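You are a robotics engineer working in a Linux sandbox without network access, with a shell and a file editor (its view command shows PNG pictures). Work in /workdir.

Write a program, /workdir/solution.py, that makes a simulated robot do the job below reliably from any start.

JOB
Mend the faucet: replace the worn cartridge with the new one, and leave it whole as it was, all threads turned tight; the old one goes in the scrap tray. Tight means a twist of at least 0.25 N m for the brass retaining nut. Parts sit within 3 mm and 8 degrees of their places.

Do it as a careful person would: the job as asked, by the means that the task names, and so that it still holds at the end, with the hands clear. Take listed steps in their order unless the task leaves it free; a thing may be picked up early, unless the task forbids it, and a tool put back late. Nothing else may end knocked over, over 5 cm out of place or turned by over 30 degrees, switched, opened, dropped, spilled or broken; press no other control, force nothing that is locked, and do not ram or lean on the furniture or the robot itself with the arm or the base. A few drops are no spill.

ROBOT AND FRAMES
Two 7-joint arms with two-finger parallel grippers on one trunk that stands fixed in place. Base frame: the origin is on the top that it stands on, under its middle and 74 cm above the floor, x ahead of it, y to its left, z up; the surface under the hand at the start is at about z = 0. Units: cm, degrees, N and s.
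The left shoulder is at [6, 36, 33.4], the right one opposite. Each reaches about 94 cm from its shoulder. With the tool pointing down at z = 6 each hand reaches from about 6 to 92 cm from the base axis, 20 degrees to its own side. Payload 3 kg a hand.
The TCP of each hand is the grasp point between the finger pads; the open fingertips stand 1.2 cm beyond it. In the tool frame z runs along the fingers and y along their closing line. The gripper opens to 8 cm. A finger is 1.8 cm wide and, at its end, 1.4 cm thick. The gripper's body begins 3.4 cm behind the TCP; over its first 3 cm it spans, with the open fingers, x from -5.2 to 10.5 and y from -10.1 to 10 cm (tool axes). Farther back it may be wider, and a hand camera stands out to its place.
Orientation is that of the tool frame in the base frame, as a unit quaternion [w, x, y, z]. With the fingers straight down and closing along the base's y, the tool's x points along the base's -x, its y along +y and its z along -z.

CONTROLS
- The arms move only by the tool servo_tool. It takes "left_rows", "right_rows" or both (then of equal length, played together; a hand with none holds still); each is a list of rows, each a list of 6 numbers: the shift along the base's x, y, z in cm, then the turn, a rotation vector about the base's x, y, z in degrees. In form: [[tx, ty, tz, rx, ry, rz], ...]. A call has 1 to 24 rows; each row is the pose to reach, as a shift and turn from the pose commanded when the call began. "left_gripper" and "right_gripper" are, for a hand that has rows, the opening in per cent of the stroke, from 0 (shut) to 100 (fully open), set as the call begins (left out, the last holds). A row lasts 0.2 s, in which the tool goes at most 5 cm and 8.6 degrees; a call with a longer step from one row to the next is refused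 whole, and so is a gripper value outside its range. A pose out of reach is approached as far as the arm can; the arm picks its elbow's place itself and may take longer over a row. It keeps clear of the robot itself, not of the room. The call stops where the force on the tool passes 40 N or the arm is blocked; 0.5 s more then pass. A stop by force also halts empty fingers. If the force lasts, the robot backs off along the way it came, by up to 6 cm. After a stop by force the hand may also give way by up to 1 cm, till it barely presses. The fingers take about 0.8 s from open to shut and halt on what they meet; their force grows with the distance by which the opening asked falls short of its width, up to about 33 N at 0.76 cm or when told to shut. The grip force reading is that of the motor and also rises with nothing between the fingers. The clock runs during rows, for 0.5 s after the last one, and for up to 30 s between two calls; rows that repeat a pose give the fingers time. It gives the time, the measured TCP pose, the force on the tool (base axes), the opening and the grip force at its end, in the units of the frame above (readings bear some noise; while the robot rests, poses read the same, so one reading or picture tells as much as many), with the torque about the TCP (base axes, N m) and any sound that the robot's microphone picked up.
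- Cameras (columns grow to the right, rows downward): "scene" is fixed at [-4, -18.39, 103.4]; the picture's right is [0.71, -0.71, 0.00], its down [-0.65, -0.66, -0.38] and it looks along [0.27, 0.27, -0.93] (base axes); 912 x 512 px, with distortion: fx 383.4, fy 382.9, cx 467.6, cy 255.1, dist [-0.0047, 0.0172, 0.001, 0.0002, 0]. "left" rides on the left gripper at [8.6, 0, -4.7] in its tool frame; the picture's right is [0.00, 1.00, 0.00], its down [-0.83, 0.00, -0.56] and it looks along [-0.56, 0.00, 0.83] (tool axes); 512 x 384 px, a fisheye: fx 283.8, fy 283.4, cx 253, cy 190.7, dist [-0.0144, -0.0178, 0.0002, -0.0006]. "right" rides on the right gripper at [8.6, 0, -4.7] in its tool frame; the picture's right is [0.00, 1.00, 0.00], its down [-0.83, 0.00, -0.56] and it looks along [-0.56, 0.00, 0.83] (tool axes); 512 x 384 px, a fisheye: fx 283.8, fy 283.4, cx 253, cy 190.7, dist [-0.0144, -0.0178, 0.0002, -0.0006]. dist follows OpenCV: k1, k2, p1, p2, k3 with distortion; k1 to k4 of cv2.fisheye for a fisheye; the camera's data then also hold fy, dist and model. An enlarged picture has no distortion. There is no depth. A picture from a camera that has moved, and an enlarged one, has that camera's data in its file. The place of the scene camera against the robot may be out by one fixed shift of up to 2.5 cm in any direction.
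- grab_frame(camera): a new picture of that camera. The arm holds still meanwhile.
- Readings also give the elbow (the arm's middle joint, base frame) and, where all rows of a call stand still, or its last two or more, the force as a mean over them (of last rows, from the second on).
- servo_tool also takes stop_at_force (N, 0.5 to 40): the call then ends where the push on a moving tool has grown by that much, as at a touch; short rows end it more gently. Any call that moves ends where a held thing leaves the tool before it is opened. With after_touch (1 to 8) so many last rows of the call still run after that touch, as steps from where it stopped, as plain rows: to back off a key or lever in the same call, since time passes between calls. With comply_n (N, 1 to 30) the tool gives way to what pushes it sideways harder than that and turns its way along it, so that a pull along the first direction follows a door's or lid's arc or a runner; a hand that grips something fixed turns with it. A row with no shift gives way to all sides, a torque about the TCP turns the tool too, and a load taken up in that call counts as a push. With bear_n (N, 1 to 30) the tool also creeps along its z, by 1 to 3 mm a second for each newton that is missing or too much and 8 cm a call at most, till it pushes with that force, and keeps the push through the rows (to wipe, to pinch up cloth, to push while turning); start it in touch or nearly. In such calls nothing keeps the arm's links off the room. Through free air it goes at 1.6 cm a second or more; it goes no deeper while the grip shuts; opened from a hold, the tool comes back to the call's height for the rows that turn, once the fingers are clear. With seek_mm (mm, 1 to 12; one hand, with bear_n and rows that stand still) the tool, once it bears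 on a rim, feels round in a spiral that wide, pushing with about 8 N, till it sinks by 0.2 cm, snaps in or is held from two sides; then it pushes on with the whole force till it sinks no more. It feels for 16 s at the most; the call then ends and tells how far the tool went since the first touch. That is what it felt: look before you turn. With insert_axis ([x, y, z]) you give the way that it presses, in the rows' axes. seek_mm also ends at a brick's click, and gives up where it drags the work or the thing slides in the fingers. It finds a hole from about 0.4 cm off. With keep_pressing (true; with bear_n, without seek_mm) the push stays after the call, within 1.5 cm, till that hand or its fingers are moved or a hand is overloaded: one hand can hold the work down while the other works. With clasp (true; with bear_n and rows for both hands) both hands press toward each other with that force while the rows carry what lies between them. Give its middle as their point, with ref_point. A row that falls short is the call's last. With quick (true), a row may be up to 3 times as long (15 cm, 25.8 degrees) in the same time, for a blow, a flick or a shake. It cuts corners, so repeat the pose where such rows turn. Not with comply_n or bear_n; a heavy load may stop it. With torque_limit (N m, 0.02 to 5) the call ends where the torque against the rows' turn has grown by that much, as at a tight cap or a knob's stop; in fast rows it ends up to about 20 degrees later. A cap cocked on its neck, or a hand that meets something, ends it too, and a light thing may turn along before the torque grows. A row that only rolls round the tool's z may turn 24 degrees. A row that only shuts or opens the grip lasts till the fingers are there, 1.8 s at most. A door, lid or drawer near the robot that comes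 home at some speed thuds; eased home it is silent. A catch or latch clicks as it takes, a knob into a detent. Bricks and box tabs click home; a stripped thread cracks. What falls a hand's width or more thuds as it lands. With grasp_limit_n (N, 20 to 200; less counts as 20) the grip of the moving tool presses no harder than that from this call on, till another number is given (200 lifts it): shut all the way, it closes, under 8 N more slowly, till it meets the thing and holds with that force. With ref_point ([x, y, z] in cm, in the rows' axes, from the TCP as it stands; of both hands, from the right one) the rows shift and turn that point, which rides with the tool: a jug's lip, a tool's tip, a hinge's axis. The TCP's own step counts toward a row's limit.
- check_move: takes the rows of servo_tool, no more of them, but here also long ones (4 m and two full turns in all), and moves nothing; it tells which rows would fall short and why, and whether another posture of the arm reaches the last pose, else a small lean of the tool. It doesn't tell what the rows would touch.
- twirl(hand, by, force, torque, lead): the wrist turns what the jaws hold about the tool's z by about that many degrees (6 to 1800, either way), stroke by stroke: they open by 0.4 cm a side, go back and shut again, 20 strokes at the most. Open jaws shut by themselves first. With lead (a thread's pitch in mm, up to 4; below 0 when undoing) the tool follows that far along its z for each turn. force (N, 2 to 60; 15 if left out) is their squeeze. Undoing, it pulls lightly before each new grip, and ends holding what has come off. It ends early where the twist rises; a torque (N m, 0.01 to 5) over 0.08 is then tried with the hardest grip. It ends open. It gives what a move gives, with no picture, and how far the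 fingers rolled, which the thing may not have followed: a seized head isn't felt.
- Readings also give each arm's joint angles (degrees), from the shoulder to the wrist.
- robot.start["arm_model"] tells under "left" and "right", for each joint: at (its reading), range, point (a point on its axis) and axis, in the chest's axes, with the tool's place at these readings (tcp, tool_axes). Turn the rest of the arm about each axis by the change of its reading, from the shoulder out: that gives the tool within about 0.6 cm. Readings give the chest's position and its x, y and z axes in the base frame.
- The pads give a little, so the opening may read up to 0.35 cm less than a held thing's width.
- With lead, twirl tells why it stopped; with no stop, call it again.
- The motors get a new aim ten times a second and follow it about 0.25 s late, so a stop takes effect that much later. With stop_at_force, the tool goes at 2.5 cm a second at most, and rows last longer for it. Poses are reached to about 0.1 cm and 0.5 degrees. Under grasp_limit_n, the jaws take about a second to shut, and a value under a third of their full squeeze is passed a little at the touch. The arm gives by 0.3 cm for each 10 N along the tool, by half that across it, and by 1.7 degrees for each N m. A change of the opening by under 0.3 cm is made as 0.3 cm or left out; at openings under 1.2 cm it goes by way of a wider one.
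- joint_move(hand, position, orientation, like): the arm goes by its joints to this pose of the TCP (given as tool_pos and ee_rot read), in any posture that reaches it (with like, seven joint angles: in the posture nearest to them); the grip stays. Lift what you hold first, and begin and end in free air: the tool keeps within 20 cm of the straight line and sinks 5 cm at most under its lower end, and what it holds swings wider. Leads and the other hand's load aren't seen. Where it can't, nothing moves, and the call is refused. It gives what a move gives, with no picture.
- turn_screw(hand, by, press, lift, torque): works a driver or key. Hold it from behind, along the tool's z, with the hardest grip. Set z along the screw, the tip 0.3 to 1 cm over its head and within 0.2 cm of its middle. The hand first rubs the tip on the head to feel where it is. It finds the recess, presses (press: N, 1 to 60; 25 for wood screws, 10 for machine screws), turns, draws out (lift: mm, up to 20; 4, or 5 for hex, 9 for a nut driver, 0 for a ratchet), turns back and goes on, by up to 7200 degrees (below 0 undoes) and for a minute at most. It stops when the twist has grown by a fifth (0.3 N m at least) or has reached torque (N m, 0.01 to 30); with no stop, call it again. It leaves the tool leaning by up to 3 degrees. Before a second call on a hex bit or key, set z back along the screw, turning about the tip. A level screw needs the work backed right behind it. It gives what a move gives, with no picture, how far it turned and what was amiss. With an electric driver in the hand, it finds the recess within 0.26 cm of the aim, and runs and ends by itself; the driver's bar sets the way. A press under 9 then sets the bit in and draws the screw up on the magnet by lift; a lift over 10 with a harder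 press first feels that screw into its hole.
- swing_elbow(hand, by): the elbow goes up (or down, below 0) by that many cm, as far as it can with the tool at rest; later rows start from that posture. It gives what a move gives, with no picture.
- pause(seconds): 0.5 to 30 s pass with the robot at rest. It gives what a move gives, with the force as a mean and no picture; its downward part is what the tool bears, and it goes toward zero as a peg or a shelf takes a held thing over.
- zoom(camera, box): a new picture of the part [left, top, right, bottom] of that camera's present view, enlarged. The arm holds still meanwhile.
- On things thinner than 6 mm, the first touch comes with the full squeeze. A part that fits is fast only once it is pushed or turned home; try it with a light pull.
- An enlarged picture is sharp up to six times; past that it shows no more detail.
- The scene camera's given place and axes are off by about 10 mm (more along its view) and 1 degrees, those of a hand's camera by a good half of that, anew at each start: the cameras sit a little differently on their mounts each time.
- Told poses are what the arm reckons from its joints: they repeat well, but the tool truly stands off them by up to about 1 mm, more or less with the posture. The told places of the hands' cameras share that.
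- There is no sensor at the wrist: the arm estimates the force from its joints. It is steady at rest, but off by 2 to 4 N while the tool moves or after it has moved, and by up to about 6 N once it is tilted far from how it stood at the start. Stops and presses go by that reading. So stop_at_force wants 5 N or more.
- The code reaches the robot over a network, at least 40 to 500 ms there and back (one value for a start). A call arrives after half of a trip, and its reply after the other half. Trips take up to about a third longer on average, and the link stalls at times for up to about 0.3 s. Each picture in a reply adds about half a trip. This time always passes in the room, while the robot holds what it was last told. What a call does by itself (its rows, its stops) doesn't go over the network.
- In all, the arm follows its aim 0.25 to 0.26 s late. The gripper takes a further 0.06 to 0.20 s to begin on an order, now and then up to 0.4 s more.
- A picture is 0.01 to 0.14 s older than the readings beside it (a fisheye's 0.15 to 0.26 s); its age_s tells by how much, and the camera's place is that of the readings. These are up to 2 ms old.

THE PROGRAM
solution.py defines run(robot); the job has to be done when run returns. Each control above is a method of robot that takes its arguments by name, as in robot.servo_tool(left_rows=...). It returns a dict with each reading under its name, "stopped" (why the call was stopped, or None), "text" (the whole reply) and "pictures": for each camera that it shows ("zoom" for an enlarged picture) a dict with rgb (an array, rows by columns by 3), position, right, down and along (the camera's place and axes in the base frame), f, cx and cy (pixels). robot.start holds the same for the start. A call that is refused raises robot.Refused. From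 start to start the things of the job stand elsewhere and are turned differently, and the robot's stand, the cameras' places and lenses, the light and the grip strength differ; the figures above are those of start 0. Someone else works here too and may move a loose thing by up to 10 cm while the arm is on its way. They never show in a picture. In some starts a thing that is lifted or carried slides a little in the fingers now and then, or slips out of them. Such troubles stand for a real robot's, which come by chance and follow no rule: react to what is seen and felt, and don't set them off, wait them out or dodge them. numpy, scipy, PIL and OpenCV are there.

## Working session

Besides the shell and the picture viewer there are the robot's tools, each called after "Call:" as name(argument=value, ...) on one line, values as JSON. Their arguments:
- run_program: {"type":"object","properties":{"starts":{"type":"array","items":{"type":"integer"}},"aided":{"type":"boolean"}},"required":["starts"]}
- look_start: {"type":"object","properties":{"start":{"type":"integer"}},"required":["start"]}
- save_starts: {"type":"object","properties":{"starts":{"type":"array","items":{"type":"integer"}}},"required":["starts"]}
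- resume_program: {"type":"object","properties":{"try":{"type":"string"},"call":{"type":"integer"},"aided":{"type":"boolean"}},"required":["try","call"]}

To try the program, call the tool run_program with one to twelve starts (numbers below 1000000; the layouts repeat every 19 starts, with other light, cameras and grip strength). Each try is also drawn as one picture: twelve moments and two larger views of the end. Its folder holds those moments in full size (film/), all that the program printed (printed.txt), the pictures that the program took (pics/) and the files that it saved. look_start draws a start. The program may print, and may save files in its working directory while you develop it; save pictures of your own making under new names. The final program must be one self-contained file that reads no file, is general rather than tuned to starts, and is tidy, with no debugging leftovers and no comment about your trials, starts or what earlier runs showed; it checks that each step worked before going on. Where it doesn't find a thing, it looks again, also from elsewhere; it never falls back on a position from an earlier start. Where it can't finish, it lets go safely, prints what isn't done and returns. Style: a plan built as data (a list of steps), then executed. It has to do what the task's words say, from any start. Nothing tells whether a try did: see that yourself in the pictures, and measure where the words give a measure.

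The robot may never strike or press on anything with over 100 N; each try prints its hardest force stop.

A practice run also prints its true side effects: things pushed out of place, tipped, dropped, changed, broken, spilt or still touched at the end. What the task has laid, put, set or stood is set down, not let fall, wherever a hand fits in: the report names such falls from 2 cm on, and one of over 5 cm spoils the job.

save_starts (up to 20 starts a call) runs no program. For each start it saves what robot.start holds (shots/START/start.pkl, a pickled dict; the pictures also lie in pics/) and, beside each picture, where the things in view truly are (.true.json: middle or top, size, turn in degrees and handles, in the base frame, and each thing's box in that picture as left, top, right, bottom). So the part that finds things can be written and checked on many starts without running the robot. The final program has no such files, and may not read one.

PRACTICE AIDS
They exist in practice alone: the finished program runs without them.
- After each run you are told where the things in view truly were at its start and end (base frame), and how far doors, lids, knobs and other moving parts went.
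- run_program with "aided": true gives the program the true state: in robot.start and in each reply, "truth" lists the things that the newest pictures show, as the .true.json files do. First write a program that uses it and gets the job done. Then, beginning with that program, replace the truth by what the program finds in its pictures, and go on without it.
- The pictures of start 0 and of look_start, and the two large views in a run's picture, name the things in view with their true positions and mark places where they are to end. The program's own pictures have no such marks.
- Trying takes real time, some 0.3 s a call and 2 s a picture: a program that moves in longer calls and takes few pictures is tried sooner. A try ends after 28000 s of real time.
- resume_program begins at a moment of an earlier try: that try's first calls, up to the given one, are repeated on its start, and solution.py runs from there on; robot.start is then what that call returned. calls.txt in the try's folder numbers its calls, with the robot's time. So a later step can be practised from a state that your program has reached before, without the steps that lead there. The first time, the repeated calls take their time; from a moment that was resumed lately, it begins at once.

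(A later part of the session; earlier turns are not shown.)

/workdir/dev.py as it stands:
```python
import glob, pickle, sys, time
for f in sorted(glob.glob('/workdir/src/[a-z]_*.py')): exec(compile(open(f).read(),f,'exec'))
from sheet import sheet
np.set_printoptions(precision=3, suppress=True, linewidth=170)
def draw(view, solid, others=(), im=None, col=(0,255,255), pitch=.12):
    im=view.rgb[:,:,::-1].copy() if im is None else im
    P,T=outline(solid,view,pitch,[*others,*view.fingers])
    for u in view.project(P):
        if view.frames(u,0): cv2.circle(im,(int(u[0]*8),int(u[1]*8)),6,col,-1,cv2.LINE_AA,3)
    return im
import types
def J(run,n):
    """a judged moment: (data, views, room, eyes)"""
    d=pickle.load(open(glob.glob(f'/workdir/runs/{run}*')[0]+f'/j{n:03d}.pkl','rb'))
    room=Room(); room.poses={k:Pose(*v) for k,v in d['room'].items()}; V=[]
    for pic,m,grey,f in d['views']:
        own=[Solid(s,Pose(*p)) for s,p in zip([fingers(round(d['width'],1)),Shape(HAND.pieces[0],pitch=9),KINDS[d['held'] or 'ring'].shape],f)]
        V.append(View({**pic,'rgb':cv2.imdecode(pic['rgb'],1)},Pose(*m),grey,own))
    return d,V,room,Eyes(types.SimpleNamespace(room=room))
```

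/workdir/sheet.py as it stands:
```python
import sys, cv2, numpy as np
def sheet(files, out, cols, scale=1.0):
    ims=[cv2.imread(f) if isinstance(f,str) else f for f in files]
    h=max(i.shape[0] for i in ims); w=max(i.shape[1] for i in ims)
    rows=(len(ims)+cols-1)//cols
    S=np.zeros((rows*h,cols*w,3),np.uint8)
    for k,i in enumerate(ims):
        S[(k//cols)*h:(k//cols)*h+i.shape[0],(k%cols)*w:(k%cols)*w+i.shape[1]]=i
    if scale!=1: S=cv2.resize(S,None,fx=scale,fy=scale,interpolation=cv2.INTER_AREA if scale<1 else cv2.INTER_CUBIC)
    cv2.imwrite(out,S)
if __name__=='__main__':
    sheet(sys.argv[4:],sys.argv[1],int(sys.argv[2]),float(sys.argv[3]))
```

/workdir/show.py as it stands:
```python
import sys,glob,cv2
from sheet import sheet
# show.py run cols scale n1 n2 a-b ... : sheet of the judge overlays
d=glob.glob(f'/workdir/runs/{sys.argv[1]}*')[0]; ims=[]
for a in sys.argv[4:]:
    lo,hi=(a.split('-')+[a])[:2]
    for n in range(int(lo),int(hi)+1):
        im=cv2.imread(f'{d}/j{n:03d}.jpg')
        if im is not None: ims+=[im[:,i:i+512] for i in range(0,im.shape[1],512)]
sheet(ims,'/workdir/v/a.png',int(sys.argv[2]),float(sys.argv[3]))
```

```bash
cd /workdir && cut -c1-170 runs/045_start98/log.txt | sed -n '/STEP 5/,/STEP 6/p' | grep -v "sup 0.[0-4]" | head -30; echo ...; cut -c1-200 runs/045_start98/log.txt | sed -n '/STEP 15/,$p' | grep -v "sup 0.[0-4]" | head -90
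```

```text
[113 444s] STEP 5 take off the lever
[115 452s]  plan lever (2 calls): left w3.8 pick [22.42 -0.06 15.3 ] y180 l4 -> [ 30.  -35.    1.4] y180 l0
[122 463s]   j013 lever: [22.56  0.05 13.9 ] y0.3 l5.2 sup 0.89 
[125 470s]    servo_tool left p=[22.47, -0.01, 15.24] F=[0.9, -1.2, 1.0] Tz=0.1 w=3.77   
[129 483s]    joint_move left p=[30.01, -34.76, 16.68] F=[0.5, 0.1, -2.2] Tz=0.07 w=0.0 stopped (left hand): the held thing left the tool; the commanded pose is now the m
[129 483s] !! take off the lever: the lever slipped
[133 495s]   j014 lever: [ 35.78 -30.7   -0.05] y-178.0 l4.7 sup 0.53 
[133 499s]   j015 lever: [ 35.98 -30.74   2.22] y-171.8 l174.6 sup 0.57 
[133 503s]   j016 lever: [ 36.1  -31.54   1.88] y-177.6 l91.2 sup 0.75 
[133 507s]   j017 lever: [ 43.29 -31.05   1.81] y3.5 l92.0 sup 0.61 
[141 532s]   j020 lever: [ 36.11 -31.58   1.75] y-176.9 l91.5 sup 0.66 
[145 549s]   j022 lever: [ 36.17 -30.73  -0.09] y-172.4 l13.6 sup 0.63 
[145 553s]   j023 lever: [ 35.83 -30.29   2.06] y-170.2 l167.9 sup 0.65 
[145 555s]   j024 lever: [ 36.08 -31.53   1.84] y-175.9 l90.9 sup 0.75 
[145 558s]   j025 lever: [ 41.85 -30.73   2.03] y-1.7 l101.1 sup 0.57 
[153 582s]   j028 lever: [ 36.1  -31.54   1.79] y-176.1 l90.2 sup 0.72 
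[153 584s]   j030 lever: [ 36.09 -31.51   1.92] y-177.0 l91.1 sup 0.70 
[153 584s] STEP 6 take off the dome
...
[429 1638s] STEP 15 put on the lever
[429 1638s]  plan lever (0 calls): None
[429 1638s]  plan lever (0 calls): None
[429 1638s]  plan lever (0 calls): None
[429 1638s]  plan lever (0 calls): None
[431 1644s]    servo_tool left p=[22.41, -0.08, 15.2] F=[0.8, 1.3, -2.9] Tz=0.11 w=1.13   ['stops so far: 1, the hardest at 40 N']
[433 1647s]    joint_move left p=[22.31, -0.03, 16.55] F=[0.5, 0.3, -0.7] Tz=-0.02 w=0.0 stopped (left hand): the force on the tool passed its limit at 40 N (the readings are from after the stop); th 
[433 1647s] !! put on the lever: the left arm was stopped on its way
[438 1660s]   j143 lever: [ 36.46 -30.78  -0.04] y-169.6 l17.5 sup 0.53 
[438 1664s]   j144 lever: [ 36.03 -30.53   2.11] y-170.8 l174.8 sup 0.57 
[438 1668s]   j145 lever: [ 36.2  -31.38   2.16] y-174.7 l95.6 sup 0.66 
[438 1671s]   j146 lever: [ 36.02 -27.47   1.9 ] y-177.6 l89.4 sup 0.54 
[446 1695s]   j149 lever: [ 36.07 -31.56   1.77] y-177.7 l89.6 sup 0.71 
[446 1697s]   j151 lever: [ 36.05 -31.53   1.89] y-177.8 l90.2 sup 0.66 
[446 1697s]  plan lever (0 calls): None
[446 1697s]  plan lever (0 calls): None
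[446 1697s]  plan lever (0 calls): None
[446 1697s]  plan lever (0 calls): None
[448 1706s]    servo_tool left p=[33.6, -28.85, 13.71] F=[0.3, -0.5, -1.2] Tz=0.01 w=0.0   ['stops so far: 2, the hardest at 40 N']
[454 1716s]   j152 lever: [ 36.11 -31.52   1.89] y-178.0 l89.7 sup 0.66 
[465 1742s]   j154 lever: [ 36.12 -34.85   2.15] y-162.2 l174.8 sup 0.51 
[465 1746s]   j155 lever: [ 36.63 -35.59   2.05] y-167.2 l92.5 sup 0.66 
[465 1750s]   j156 lever: [ 44.73 -33.78   2.12] y7.7 l103.7 sup 0.71 
[477 1801s]   j161 lever: [ 36.37 -35.2   -0.08] y-164.7 l23.6 sup 0.55 
[477 1805s]   j162 lever: [ 36.19 -34.51   2.27] y-163.0 l167.9 sup 0.65 
[477 1811s]   j163 lever: [ 36.36 -35.39   2.04] y-169.4 l104.2 sup 0.66 
[477 1814s]   j164 lever: [ 35.84 -31.66   1.76] y-172.7 l86.1 sup 0.62 
[485 1852s]   j167 lever: [ 36.48 -35.65   1.85] y-169.3 l90.1 sup 0.74 
[485 1856s]   j169 lever: [ 36.47 -35.63   1.9 ] y-169.4 l90.3 sup 0.73 
[485 1856s]  plan lever (0 calls): None
[485 1856s]  plan lever (0 calls): None
[485 1856s]  plan lever (0 calls): None
[485 1856s]  plan lever (0 calls): None
[487 1870s]    servo_tool left p=[36.18, -31.45, 13.43] F=[0.2, -0.7, -0.9] Tz=0.01 w=0.0   ['stops so far: 2, the hardest at 40 N']
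[491 1876s]   j170 lever: [ 36.39 -35.65   1.92] y-170.7 l90.9 sup 0.71 
[502 1903s]   j172 lever: [ 37.01 -38.59   2.18] y-150.1 l169.4 sup 0.61 
[502 1906s]   j173 lever: [ 37.26 -39.1    1.98] y-162.6 l100.7 sup 0.72 
[502 1909s]   j174 lever: [ 36.16 -35.87   1.66] y-162.6 l82.0 sup 0.64 
[510 1935s]   j177 lever: [ 37.54 -39.52   1.85] y-159.6 l89.6 sup 0.66 
[510 1937s]   j179 lever: [ 37.53 -39.5    1.88] y-159.9 l89.3 sup 0.68 
[510 1937s]  plan lever (0 calls): None
[510 1937s]  plan lever (0 calls): None
[510 1937s]  plan lever (0 calls): None
[510 1937s]  plan lever (0 calls): None
[515 1958s]    servo_tool right p=[45.02, -38.02, 55.02] F=[-0.8, 0.4, -0.8] Tz=-0.04 w=0.0   ['stops so far: 2, the hardest at 40 N']
[519 1963s]   j180 lever: [ 37.47 -39.61   1.87] y-160.2 l87.8 sup 0.66 
[530 1992s]   j183 lever: [ 36.52 -35.96   2.  ] y173.7 l89.8 sup 0.71 
[541 2024s]   j187 lever: [ 36.33 -35.81   1.74] y173.5 l86.8 sup 0.66 
[545 2037s]   j189 lever: [ 36.36 -34.91   0.02] y175.9 l17.8 sup 0.52 
[545 2039s]   j190 lever: [ 36.43 -34.48   2.24] y177.8 l173.8 sup 0.67 
[545 2040s]   j191 lever: [ 36.33 -35.63   2.  ] y173.4 l101.6 sup 0.72 
[545 2042s]   j192 lever: [ 43.1  -36.19   2.08] y-5.9 l96.5 sup 0.50 
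[553 2061s]   j195 lever: [ 36.32 -35.81   1.8 ] y172.2 l90.4 sup 0.62 
[557 2073s]   j197 lever: [ 36.4  -34.62  -0.01] y-179.8 l5.2 sup 0.55 
[557 2075s]   j198 lever: [ 36.29 -34.76   2.07] y177.2 l174.2 sup 0.60 
[557 2077s]   j199 lever: [ 36.1  -35.63   1.53] y173.5 l82.8 sup 0.75 
[557 2080s]   j200 lever: [ 36.2  -33.46   1.93] y179.4 l96.7 sup 0.57 
[565 2100s]   j203 lever: [ 36.31 -35.71   1.8 ] y173.5 l85.9 sup 0.65 
[569 2115s]   j206 lever: [ 36.22 -34.63   2.2 ] y-178.5 l167.3 sup 0.59 
[569 2118s]   j207 lever: [ 36.14 -35.15   2.05] y170.9 l96.4 sup 0.58 
[577 2144s]   j211 lever: [ 36.34 -35.84   1.75] y172.7 l90.3 sup 0.63 
[581 2157s]   j213 lever: [ 36.6  -33.07  -0.15] y169.6 l8.9 sup 0.55 
[581 2159s]   j214 lever: [ 36.43 -34.49   2.44] y179.4 l170.6 sup 0.64 
[581 2161s]   j215 lever: [ 36.25 -35.86   1.66] y173.0 l88.1 sup 0.80 
[581 2163s]   j216 lever: [ 36.78 -31.66   1.88] y172.9 l85.2 sup 0.59 
[589 2185s]   j219 lever: [ 36.32 -35.72   1.84] y173.6 l87.0 sup 0.63 
[589 2186s]   j220 lever: [ 36.54 -33.66   2.  ] y173.6 l89.1 sup 0.50 
[596 2208s]   j222 lever: [ 36.35 -36.39   2.28] y-178.2 l179.0 sup 0.52 
[596 2211s]   j223 lever: [ 39.98 -60.44   1.96] y0.1 l93.5 sup 0.57 
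[596 2213s]   j224 lever: [ 26.52 -60.43   1.97] y179.8 l93.3 sup 0.57 
[608 2250s]   j230 lever: [ 37.19 -66.96   2.19] y178.6 l168.9 sup 0.61 
[608 2252s]   j231 lever: [ 44.96 -64.03   1.81] y-2.5 l82.8 sup 0.59 
[608 2254s]   j232 lever: [ 42.55 -67.42   2.18] y-1.1 l100.9 sup 0.68 
[622 2306s]   j238 lever: [27.85 -3.31  2.15] y-89.9 l163.3 sup 0.58 
[622 2312s]   j239 lever: [26.15  1.21  2.02] y90.2 l96.3 sup 0.52 
[622 2318s]   j240 lever: [26.35 -5.89  2.39] y-92.1 l108.9 sup 0.82 
[639 2391s]   j247 lever: [38.25  6.76  1.96] y78.2 l91.8 sup 0.56 
[639 2395s]   j248 lever: [ 34.63 -10.12   1.92] y-102.5 l91.9 sup 0.52 
[660 2474s]   j257 lever: [ 17.12 -63.59  -0.01] y-0.3 l5.1 sup 0.56 
[660 2477s]   j258 lever: [ -0.75 -63.35   2.23] y178.4 l179.2 sup 0.61 
[660 2480s]   j259 lever: [ -0.76 -65.14   1.91] y-179.8 l86.4 sup 0.73 
[660 2483s]   j260 lever: [ 18.7  -65.09   1.79] y-0.6 l82.6 sup 0.80 
[672 2541s]   j268 lever: [19.69  2.87  3.89] y89.5 l90.4 sup 0.71 
[686 2600s]   j275 lever: [29.07 15.75  1.83] y-90.4 l90.0 sup 0.59 
[698 2655s]   j283 lever: [15.73 23.63  1.96] y91.7 l93.4 sup 0.51 
[703 2683s]   j287 lever: [25.55 27.49  2.05] y0.6 l97.0 sup 0.65 
[703 2684s]   j288 lever: [19.86 27.5   2.01] y179.3 l96.7 sup 0.59 
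[724 2752s]   j299 lever: [19.8  25.74  2.06] y178.7 l99.6 sup 0.51 
[729 2783s]   j301 lever: [ 36.63 -33.07   0.  ] y170.6 l12.8 sup 0.51 
[729 2785s]   j302 lever: [ 37.92 -34.4    1.96] y172.0 l171.4 sup 0.51 
```

```bash
cd /workdir && python3 - <<'E'
import cv2,glob
from sheet import sheet
fs=['008_right','022_right','027_zoom','031_zoom','036_zoom','045_zoom']
sheet([cv2.resize(cv2.imread(f'runs/045_start96/pics/{f}.png'),(512,448)) for f in fs],'v/a.png',3,0.8)
E
python3 show.py 045_start98 4 0.7 24 169 179 187 195 211 >/dev/null; cp v/a.png v/b.png; python3 - <<'E'
import cv2,glob
from sheet import sheet
fs=['008_right','022_right','027_zoom','031_zoom','036_zoom','045_zoom']
sheet([cv2.resize(cv2.imread(f'runs/045_start96/pics/{f}.png'),(512,448)) for f in fs],'v/a.png',3,0.8)
E
sed -n 12,40p dev.py
```

```text
def J(run,n):
    """a judged moment: (data, views, room, eyes)"""
    d=pickle.load(open(glob.glob(f'/workdir/runs/{run}*')[0]+f'/j{n:03d}.pkl','rb'))
    room=Room(); room.poses={k:Pose(*v) for k,v in d['room'].items()}; V=[]
    for pic,m,grey,f in d['views']:
        own=[Solid(s,Pose(*p)) for s,p in zip([fingers(round(d['width'],1)),Shape(HAND.pieces[0],pitch=9),KINDS[d['held'] or 'ring'].shape],f)]
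        V.append(View({**pic,'rgb':cv2.imdecode(pic['rgb'],1)},Pose(*m),grey,own))
    return d,V,room,Eyes(types.SimpleNamespace(room=room))
```

View /workdir/v/a.png

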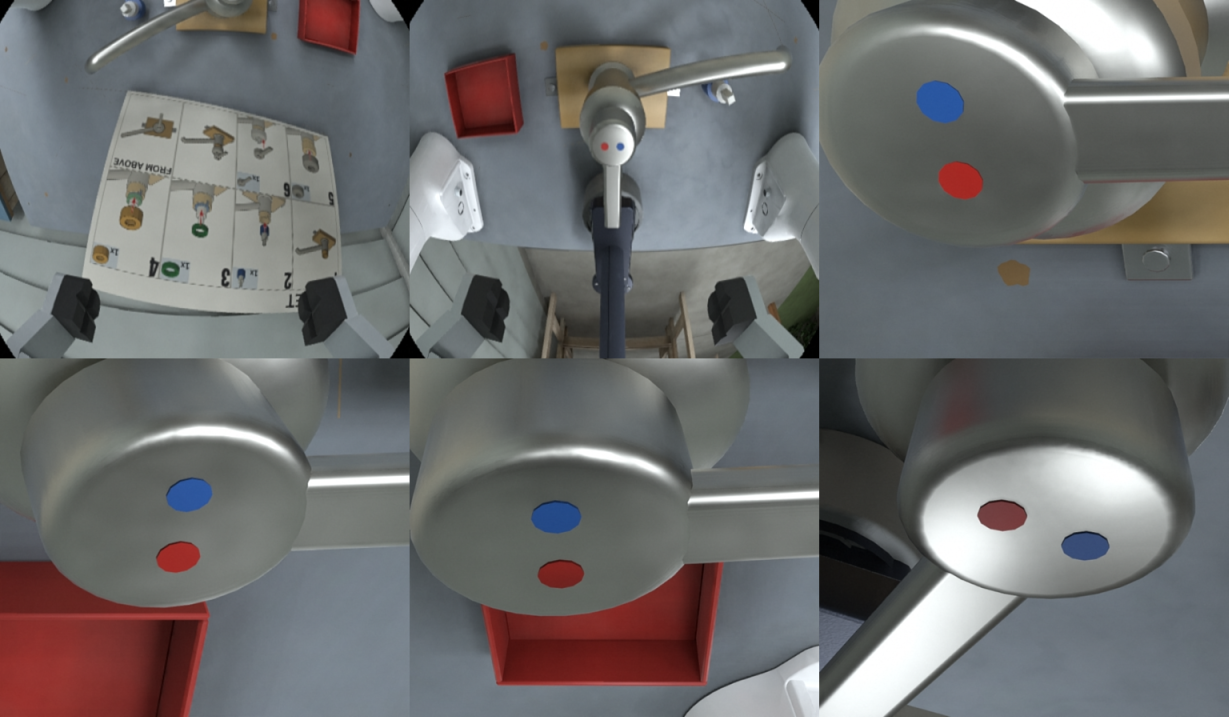

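View /workdir/v/b.png

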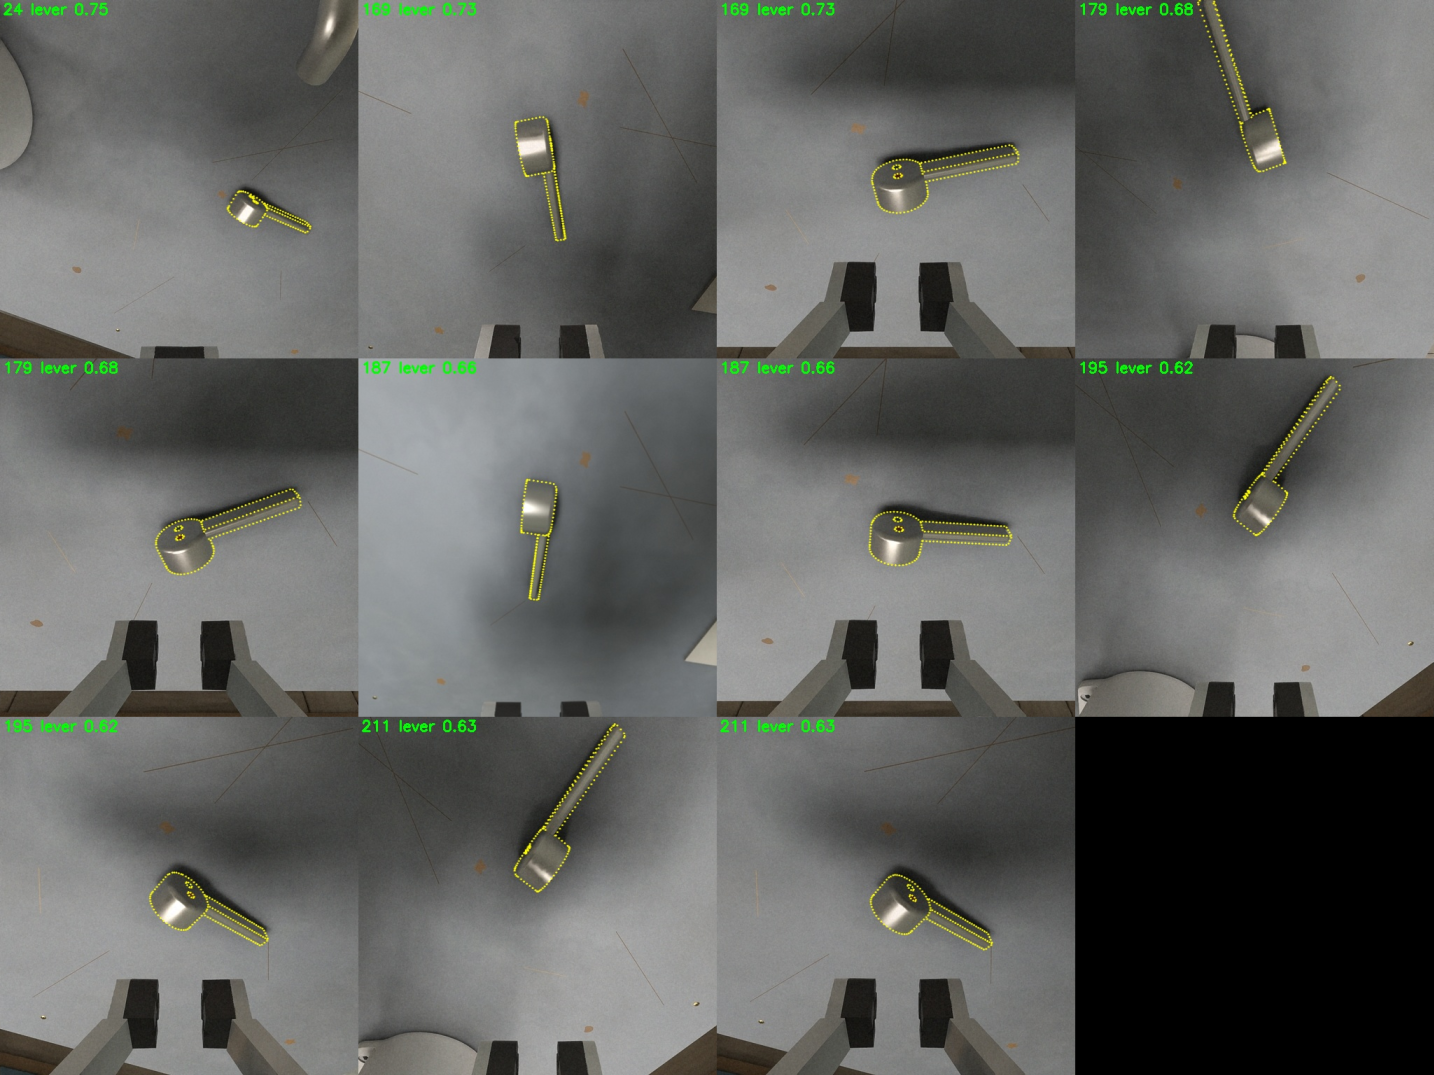

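```bash
cd /workdir; wc -l src/*.py; cat build.sh; cat src/a_head.py src/b_geom.py src/c_vision.py
```

```text
   16 src/a_head.py
  211 src/b_geom.py
  218 src/c_vision.py
  152 src/d_things.py
  264 src/e_arm.py
  147 src/f_routes.py
  240 src/g_eyes.py
  234 src/h_grasps.py
  409 src/i_job.py
 1891 total
#!/bin/sh
# build.sh [d [extra.py]] : d adds the debug suffix
cd /workdir; cat src/[a-z]_*.py > solution.py
if [ "$1" = d ]; then cat debug.py >> solution.py; [ -n "$2" ] && cat "$2" >> solution.py; fi
python3 -c "import solution"; wc -l solution.py
"""Replace the faucet's worn cartridge.

The parts are known by their shapes. The hand cameras are calibrated on the dots of the lever, every part is
found and measured in their pictures before it is gripped and again in the fingers, and every move is
checked against a model of the room and by the robot's own reach test.
"""
import re
from collections import namedtuple
from copy import copy
from functools import lru_cache
from itertools import islice, product, takewhile

import cv2
import numpy as np
from scipy.optimize import least_squares
from scipy.spatial.transform import Rotation


# ---------------------------------------------------------------- poses and shapes (cm, degrees)

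UP = np.array([0.0, 0.0, 1.0])


def vec(*values):
    return np.array(values, float)


def unit(v):
    return v / np.maximum(np.linalg.norm(v, axis=-1, keepdims=True), 1e-9)


def turn(rx=0.0, ry=0.0, rz=0.0):
    return Rotation.from_rotvec([rx, ry, rz], degrees=True).as_matrix()


def turn_of(matrix):
    return Rotation.from_matrix(matrix).as_rotvec(degrees=True)


def bearing(v):
    return float(np.degrees(np.arctan2(v[1], v[0])))


def wrap(angle, period=360.0):
    return (angle + period / 2) % period - period / 2


class Pose:
    """A rigid placement: the place p and the matrix R of the axes."""

    def __init__(self, p=(0, 0, 0), R=None):
        self.p = np.array(p, float)
        self.R = np.eye(3) if R is None else np.array(R, float)

    def __mul__(self, other):
        return Pose(self(other.p), self.R @ other.R)

    def __call__(self, points):
        return np.asarray(points, float) @ self.R.T + self.p

    def local(self, points):
        return (np.asarray(points, float) - self.p) @ self.R

    def inverse(self):
        return Pose(-self.p @ self.R, self.R.T)

    def moved(self, shift):
        return Pose(self.p + shift, self.R)

    @property
    def yaw(self):
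        return bearing(self.R[:, 0])

    @property
    def lean(self):
        return float(np.degrees(np.arccos(np.clip(self.R[2, 2], -1, 1))))


def spread(a, b, pitch):
    """Points at about the given pitch on the line from a to b, and the line's direction at each."""
    count = max(1, int(np.linalg.norm(b - a) / pitch))
    share = (np.arange(count)[:, None] + 0.5) / count
    return a + share * (b - a), np.tile(unit(b - a), (count, 1))


def joined(pairs):
    return tuple(np.concatenate(column) for column in zip(*pairs))


class Lathe:
    """A body turned about the z axis of its frame, round or with flat sides.

    The section is the polygon of its (radius, z) corners, given anticlockwise.
    """

    def __init__(self, *section, sides=0, frame=None):
        self.corners = np.array(section, float)
        self.runs = np.roll(self.corners, -1, axis=0) - self.corners
        self.outward = unit(self.runs)[:, ::-1] * [1, -1]
        self.surface = 2 * self.corners[:, 0] + self.runs[:, 0] > 0
        self.sides, self.frame = sides, frame or Pose()

    def gap(self, points):
        """About how far the points lie outside of it (below 0: inside)."""
        q = self.frame.local(points)
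        r, z = np.hypot(q[..., 0], q[..., 1]), q[..., 2]
        if self.sides:
            half = np.pi / self.sides
            r = r * np.cos(np.arctan2(q[..., 1], q[..., 0]) % (2 * half) - half) / np.cos(half)
        nearest, inside = np.full(r.shape, np.inf), np.zeros(r.shape, bool)
        for (r0, z0), (dr, dz) in zip(self.corners[self.surface], self.runs[self.surface]):
            share = np.clip(((r - r0) * dr + (z - z0) * dz) / (dr * dr + dz * dz), 0, 1)
            nearest = np.minimum(nearest, (r - r0 - share * dr) ** 2 + (z - z0 - share * dz) ** 2)
            if dz:
                inside ^= ((z0 > z) != (z0 + dz > z)) & (r < r0 + (z - z0) * dr / dz)
        return np.where(inside, -1, 1) * np.sqrt(nearest)

    def rim(self, radius, z, pitch):
        a = np.linspace(0, 2 * np.pi, self.sides or max(8, int(2 * np.pi * radius / pitch)), endpoint=False)
        points = np.c_[radius * np.cos(a), radius * np.sin(a), np.full(len(a), z)]
        if self.sides:
            return joined(spread(c, d, pitch) for c, d in zip(points, np.roll(points, -1, axis=0)))
        return points, np.c_[-np.sin(a), np.cos(a), 0 * a]

    def edges(self, eye, pitch):
        """Points and directions of its sharp rims and of its outline as seen from the eye."""
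        eye, found = self.frame.local(eye), []
        away = np.hypot(eye[0], eye[1])
        for i, ((r, z), (dr, dz)) in enumerate(zip(self.corners, self.runs)):
            if r:
                points, along = self.rim(r, z, pitch)
                sight = np.c_[points[:, :2] @ eye[:2] / r - r, eye[2] - points[:, 2]]
                before, after = self.outward[i - 1], self.outward[i]
                keep = (before @ after < 0.6) | ((sight @ before > 0) != (sight @ after > 0))
                found.append((points[keep], along[keep]))
            level = r + dr * (eye[2] - z) / dz if self.surface[i] and dz > 0 else np.inf
            for side in (-1, 1) if abs(level) < away else ():
                a = np.arctan2(eye[1], eye[0]) + side * np.arccos(level / away)
                if self.sides:
                    a = np.round(a * self.sides / (2 * np.pi)) * 2 * np.pi / self.sides
                out = vec(np.cos(a), np.sin(a), 0)
                found.append(spread(r * out + z * UP, (r + dr) * out + (z + dz) * UP, pitch))
        points, along = joined(found)
        return self.frame(points), along @ self.frame.R.T

    def skin(self, pitch):
        """Points all over its surface."""
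        rims = [self.rim(max(r, 0.01), z, pitch)[0] for corner, run in zip(self.corners[self.surface], self.runs[self.surface])
                for r, z in np.linspace(corner, corner + run, 2 + int(np.linalg.norm(run) / pitch))[:-1]]
        return self.frame(np.concatenate(rims))


def tube(z0, z1, radius, bore=0.0, **more):
    return Lathe((bore, z0), (radius, z0), (radius, z1), (bore, z1), **more)


def rod(a, b, radius):
    across = np.cross(UP, unit(b - a))
    tip = np.degrees(np.arccos(unit(b - a)[2]))
    return tube(0, np.linalg.norm(b - a), radius, frame=Pose(a, turn(*unit(across) * tip)))


class Box:
    """A block between two corners, in a frame of its own."""

    def __init__(self, low, high, frame=None):
        low, high = vec(*low), vec(*high)
        self.half = abs(high - low) / 2
        self.frame = (frame or Pose()) * Pose((low + high) / 2)

    def gap(self, points):
        d = abs(self.frame.local(points)) - self.half
        return np.linalg.norm(np.maximum(d, 0), axis=-1) + np.minimum(d.max(axis=-1), 0)

    def edges(self, eye, pitch):
        found = []
        for axis, s, t in product(range(3), (-1, 1), (-1, 1)):
            ends = [self.frame(np.roll([e, s, t], axis) * self.half) for e in (-1, 1)]
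            found.append(spread(*ends, pitch))
        return joined(found)

    def skin(self, pitch):
        grid = np.array(list(product(*(np.linspace(-h, h, 2 + int(2 * h / pitch)) for h in self.half))))
        return self.frame(grid[np.isclose(abs(grid), self.half).any(axis=1)])


class Shape:
    """Pieces that make up one rigid thing; its skin is a cloud of points on them."""

    def __init__(self, *pieces, pitch=0.6):
        self.pieces = pieces
        self.skin = np.concatenate([piece.skin(pitch) for piece in pieces])
        self.low, self.high = self.skin.min(axis=0), self.skin.max(axis=0)


Solid = namedtuple("Solid", "shape pose")


def gap_to(solids, points, limit=5.0):
    """The distance of each point from the nearest of the solids, up to the limit."""
    gaps = np.full(np.shape(points)[:-1], float(limit))
    for shape, pose in solids:
        q = pose.local(points)
        near = ((q > shape.low - limit) & (q < shape.high + limit)).all(axis=-1)
        if near.any():
            gaps[near] = np.min([gaps[near]] + [piece.gap(q[near]) for piece in shape.pieces], axis=0)
    return gaps


def in_sight(points, eye, solids):
    """Which of the points none of the solids hides from the eye."""
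    centre, seen = points.mean(axis=0), np.ones(len(points), bool)
    radius = np.linalg.norm(points - centre, axis=1).max() + 1
    steps = np.r_[np.arange(0.06, 0.7, 0.08), np.arange(0.7, 6, 0.25), np.arange(6, np.linalg.norm(eye - centre), 0.8)]
    core = centre + unit(eye - centre) * steps[:, None]
    for solid in solids:
        near = steps[gap_to([solid], core, radius) < radius]
        if len(near) and seen.any():
            rays = points[seen, None] + unit(eye - points[seen])[:, None] * near[:, None]
            seen[seen] = (gap_to([solid], rays, 0.05) > -0.015).all(axis=1)
    return seen


def grid(span, step):
    """The points of a square grid about the origin, as rows of x, y and 0."""
    line = np.arange(-round(span / step), round(span / step) + 1) * step
    return np.stack([*np.meshgrid(line, line), np.zeros((len(line), len(line)))], axis=-1).reshape(-1, 3)


# ---------------------------------------------------------------- pictures

def camera_of(picture):
    return Pose(picture["position"], np.c_[picture["right"], picture["down"], picture["along"]])


class View:
    """A picture with its camera; mount is the camera's true pose in the frame of its told one."""

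    def __init__(self, picture, mount=None, grey=(0, 0), fingers=()):
        self.picture, self.told = picture, camera_of(picture)
        self.pose = self.told * (mount or Pose())
        self.rgb = np.asarray(picture["rgb"])
        self.size = vec(self.rgb.shape[1], self.rgb.shape[0])
        self.f = vec(picture["f"], picture.get("fy", picture["f"]))
        self.centre = vec(picture["cx"], picture["cy"])
        self.fisheye = picture.get("model") == "fisheye"
        self.dist = picture.get("dist")
        self.grey, self.fingers = vec(*grey), list(fingers)
        self.tones, self.grains, self.veil = {}, {}, None

    def bend(self, angle):
        return angle * np.polyval([*self.dist[::-1], 1], angle * angle)

    def project(self, points):
        c = self.pose.local(points)
        if self.fisheye:
            off = np.maximum(np.hypot(c[..., 0], c[..., 1]), 1e-9)
            scale = self.bend(np.minimum(np.arctan2(off, c[..., 2]), 1.5)) / off
        else:
            scale = 1 / np.maximum(c[..., 2], 1e-3)
        return c[..., :2] * scale[..., None] * self.f + self.centre

    def cast(self, pixels, z):
        """The points at height z that the pixels show."""
        d = (np.asarray(pixels, float) - self.centre) / self.f
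        if self.fisheye:
            off = np.maximum(np.linalg.norm(d, axis=-1, keepdims=True), 1e-9)
            angles = np.linspace(0, 1.4, 141)
            d = d * np.tan(np.interp(off, self.bend(angles), angles)) / off
        rays = np.concatenate([d, np.ones_like(d[..., :1])], axis=-1) @ self.pose.R.T
        return self.pose.p + rays * (z - self.pose.p[2]) / np.minimum(rays[..., 2:], -0.05)

    def frames(self, pixels, margin=4):
        off = abs(pixels - (self.size - 1) / 2)
        inside = (off[..., 0] < self.size[0] / 2 - margin) & (off[..., 1] < self.size[1] / 2 - margin)
        return inside & (np.hypot(off[..., 0], off[..., 1]) < 280) if self.fisheye else inside

    def shows(self, pixels):
        """Which of the pixels lie in the picture and not under its veil."""
        if self.veil is None:
            return self.frames(pixels)
        columns, rows = np.moveaxis(np.clip(pixels, 0, self.size - 1).astype(int), -1, 0)
        return self.frames(pixels) & (self.veil[rows, columns] == 0)

    def veiled(self, solids):
        """The same view with a veil over the edges of these solids, lest they be taken for those of something else."""
        view = copy(self)
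        view.veil = np.zeros(self.rgb.shape[:2], np.uint8)
        for solid in solids:
            points = outline(solid, self, 0.2, solids)[0]
            for point in points[self.frames(self.project(points))]:
                cv2.circle(view.veil, self.project(point).astype(int).tolist(), 1 + int(0.2 * self.scale(point)), 1, -1)
        return view

    def scale(self, point):
        """Pixels per cm at that point."""
        c = self.pose.local(point)
        return self.f[0] / max(np.linalg.norm(c) if self.fisheye else c[2], 1.0)

    def tone(self, blur):
        """The smoothed picture on a logarithmic scale, on which shade leaves the contrasts as they are."""
        if blur not in self.tones:
            self.tones[blur] = np.log(cv2.GaussianBlur(self.rgb.astype(np.float32), (0, 0), blur) + 25)
        return self.tones[blur]

    def chroma(self):
        tone = self.tone(1.0)
        return tone[..., ::2] - tone[..., 1:2] - self.grey

    def tinted(self, colour):
        """Where the picture has that colour."""
        chroma = self.chroma()
        share = chroma @ unit(vec(*colour))
        return (share > 0.4 * np.hypot(*colour)) & (share > 0.87 * np.linalg.norm(chroma, axis=-1))

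    def grain(self, blur):
        """The edges at that coarseness: strength up to 1, with their direction as the doubled angle."""
        if blur not in self.grains:
            down, across = np.gradient(self.tone(blur) * blur, axis=(0, 1))
            doubled = np.stack([(across ** 2 - down ** 2).sum(axis=-1), 2 * (across * down).sum(axis=-1)], axis=-1)
            self.grains[blur] = doubled / (np.linalg.norm(doubled, axis=-1, keepdims=True) + 0.035 ** 2)
        return self.grains[blur]


def sample(image, pixels):
    """The image's values at the pixels, which come as rows by columns by 2."""
    return cv2.remap(image, pixels.astype(np.float32), None, cv2.INTER_LINEAR, borderMode=cv2.BORDER_REPLICATE)


def outline(solid, view, pitch, others=()):
    """The edges of the solid that the view's camera sees: points and directions in the base frame."""
    shape, pose = solid
    points, along = joined(piece.edges(pose.local(view.pose.p), pitch) for piece in shape.pieces)
    seen = in_sight(pose(points), view.pose.p, [solid, *others])
    return pose(points[seen]), along[seen] @ pose.R.T


def edge_normals(view, points, along):
    pixels = view.project(points)
    tangent = unit(view.project(points + 0.02 * along) - pixels)
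    return pixels, np.stack([-tangent[..., 1], tangent[..., 0]], axis=-1)


def find_edges(view, pixels, normals, reach):
    """How far along its normal the picture's edge lies from each pixel, and how clear it is, up to 1."""
    offsets = np.arange(-np.ceil(reach) - 2, np.ceil(reach) + 3)
    tangents = normals[:, ::-1] * [1, -1]
    line = pixels[:, None] + offsets[:, None] * normals[:, None]
    lines = [sample(view.tone(1.0), line + side * tangents[:, None]) for side in (-3, -1.5, 0, 1.5, 3)]
    profile = sum(lines) / len(lines)
    slope = np.linalg.norm(profile[:, 2:] - profile[:, :-2], axis=-1) / 2
    aslant = np.linalg.norm(lines[3] - lines[1], axis=-1)[:, 2:-2] / 3
    left, mid, right = slope[:, :-2], slope[:, 1:-1], slope[:, 2:]
    clear = np.where((mid >= left) & (mid > right), np.maximum(mid - aslant, 0), 0)
    merit = np.minimum(clear, 0.04 + 0.2 * clear) * np.exp(-0.5 * (offsets[2:-2] / reach) ** 2)
    best = np.argmax(merit, axis=1)[:, None]
    left, mid, right, clear = (np.take_along_axis(a, best, 1)[:, 0] for a in (left, mid, right, clear))
    nudge = np.clip(0.5 * (left - right) / np.minimum(left - 2 * mid + right, -1e-9), -0.5, 0.5)
    return offsets[2:-2][best[:, 0]] + nudge, np.clip((clear - 0.005) / 0.02, 0, 1)


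def rate(views, solid, shifts, step, others=()):
    """How well the edges in the views agree with those of the solid, at each of the shifts."""
    total, counted, due = np.zeros(len(shifts)), np.zeros(len(shifts)), 0
    for view in views:
        points, along = outline(solid, view, 2.5 * step, others)
        if len(points):
            normals = edge_normals(view, points, along)[1]
            doubled = np.c_[normals[:, 0] ** 2 - normals[:, 1] ** 2, 2 * normals[:, 0] * normals[:, 1]]
            pixels = view.project(points + shifts[:, None])
            blur = max(1.0, np.round(0.4 * step * view.scale(points[0])))
            shown = view.shows(pixels)
            total += (np.einsum("spk,pk->sp", sample(view.grain(blur), pixels), doubled) * shown).sum(axis=1)
            counted += shown.sum(axis=1)
            due = max(due, 0.8 * len(points))
    return total / np.maximum(counted, max(due, 1))


def search(views, shape, bundles, step, others=(), keep=4):
    """The likeliest poses of the shape; each bundle is a pose with the shifts from it that are to be tried."""
    found = []
    for pose, shifts in bundles:
        ratings = rate(views, Solid(shape, pose), shifts, step, others)
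        found.append((ratings.max(), pose.moved(shifts[ratings.argmax()])))
    return [pose for _, pose in sorted(found, key=lambda item: -item[0])[:keep]]


Match = namedtuple("Match", "pose support")


def fit(views, solid, doubt, others=(), reach=0.3, axes=None):
    """Lay the solid's edges onto those in the views; support is the share of them that the views bear out.

    Doubt is how far its pose may be off: in cm along and in degrees about each of the axes.
    """
    shape, guess = solid
    axes = np.eye(3) if axes is None else axes
    pivot = guess((shape.low + shape.high) / 2 * [0, 0, 1])
    pitch = np.linalg.norm(shape.high - shape.low) / 50

    def motion(change):
        rotation = turn(*(axes @ change[3:]))
        return Pose(pivot + axes @ change[:3] - rotation @ pivot, rotation)

    change, support = np.zeros(6), 0.0
    nudges = [motion(row) for row in np.eye(6) * 0.01]
    for window in reach * np.array([1, 0.7, 0.5, 0.35, 0.25, 0.18, 0.15]):
        slopes, misses, weights, backing = [], [], [], []
        for view in views:
            points, along = outline(Solid(shape, motion(change) * guess), view, pitch, [*others, *view.fingers])
            shown = view.shows(view.project(points))
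            if shown.any():
                points, scale = points[shown], view.scale(pivot)
                pixels, normals = edge_normals(view, points, along[shown])
                width = max(2.5, window * scale)
                miss, clear = find_edges(view, pixels, normals, width)
                slopes.append(np.stack([((view.project(nudge(points)) - pixels) * normals).sum(axis=1)
                                        for nudge in nudges], axis=1) / (0.01 * scale))
                misses.append(miss / scale)
                weights.append(clear / (1 + (2.5 * miss / width) ** 2) / np.hypot(0.04, 2 / scale) ** 2)
                backing.append(clear * (abs(miss) < max(1.5, 0.2 * reach * scale)))
        if sum(map(len, misses)) < 12:
            return Match(guess, 0.0)
        slopes, misses, weights, backing = map(np.concatenate, (slopes, misses, weights, backing))
        prior = np.diag(1 / np.square(doubt))
        change += np.linalg.solve(slopes.T * weights @ slopes + prior, slopes.T @ (weights * misses) - prior @ change)
        support = backing.sum() / (len(backing) + 5)
    return Match(motion(change) * guess, support)


def exposure(view, solid, others):
    """The share of the solid's outline that the view shows among the others."""
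    points = outline(solid, view, 0.3)[0]
    return np.mean(view.shows(view.project(points)) & in_sight(points, view.pose.p, [*others, *view.fingers]))


def colour_share(views, solid, colour, others=()):
    """The share of the solid's first piece that has that colour, as far as the views show it."""
    hits = []
    for view in views:
        points = solid.pose(solid.shape.pieces[0].skin(np.ptp(solid.shape.skin[:, 1]) / 20))
        pixels = view.project(points[in_sight(points, view.pose.p, [solid, *others, *view.fingers])])
        columns, rows = np.round(pixels[view.shows(pixels)]).astype(int).T
        hits.extend(view.tinted(colour)[rows, columns])
    return np.mean(hits) if hits else 0.0
```

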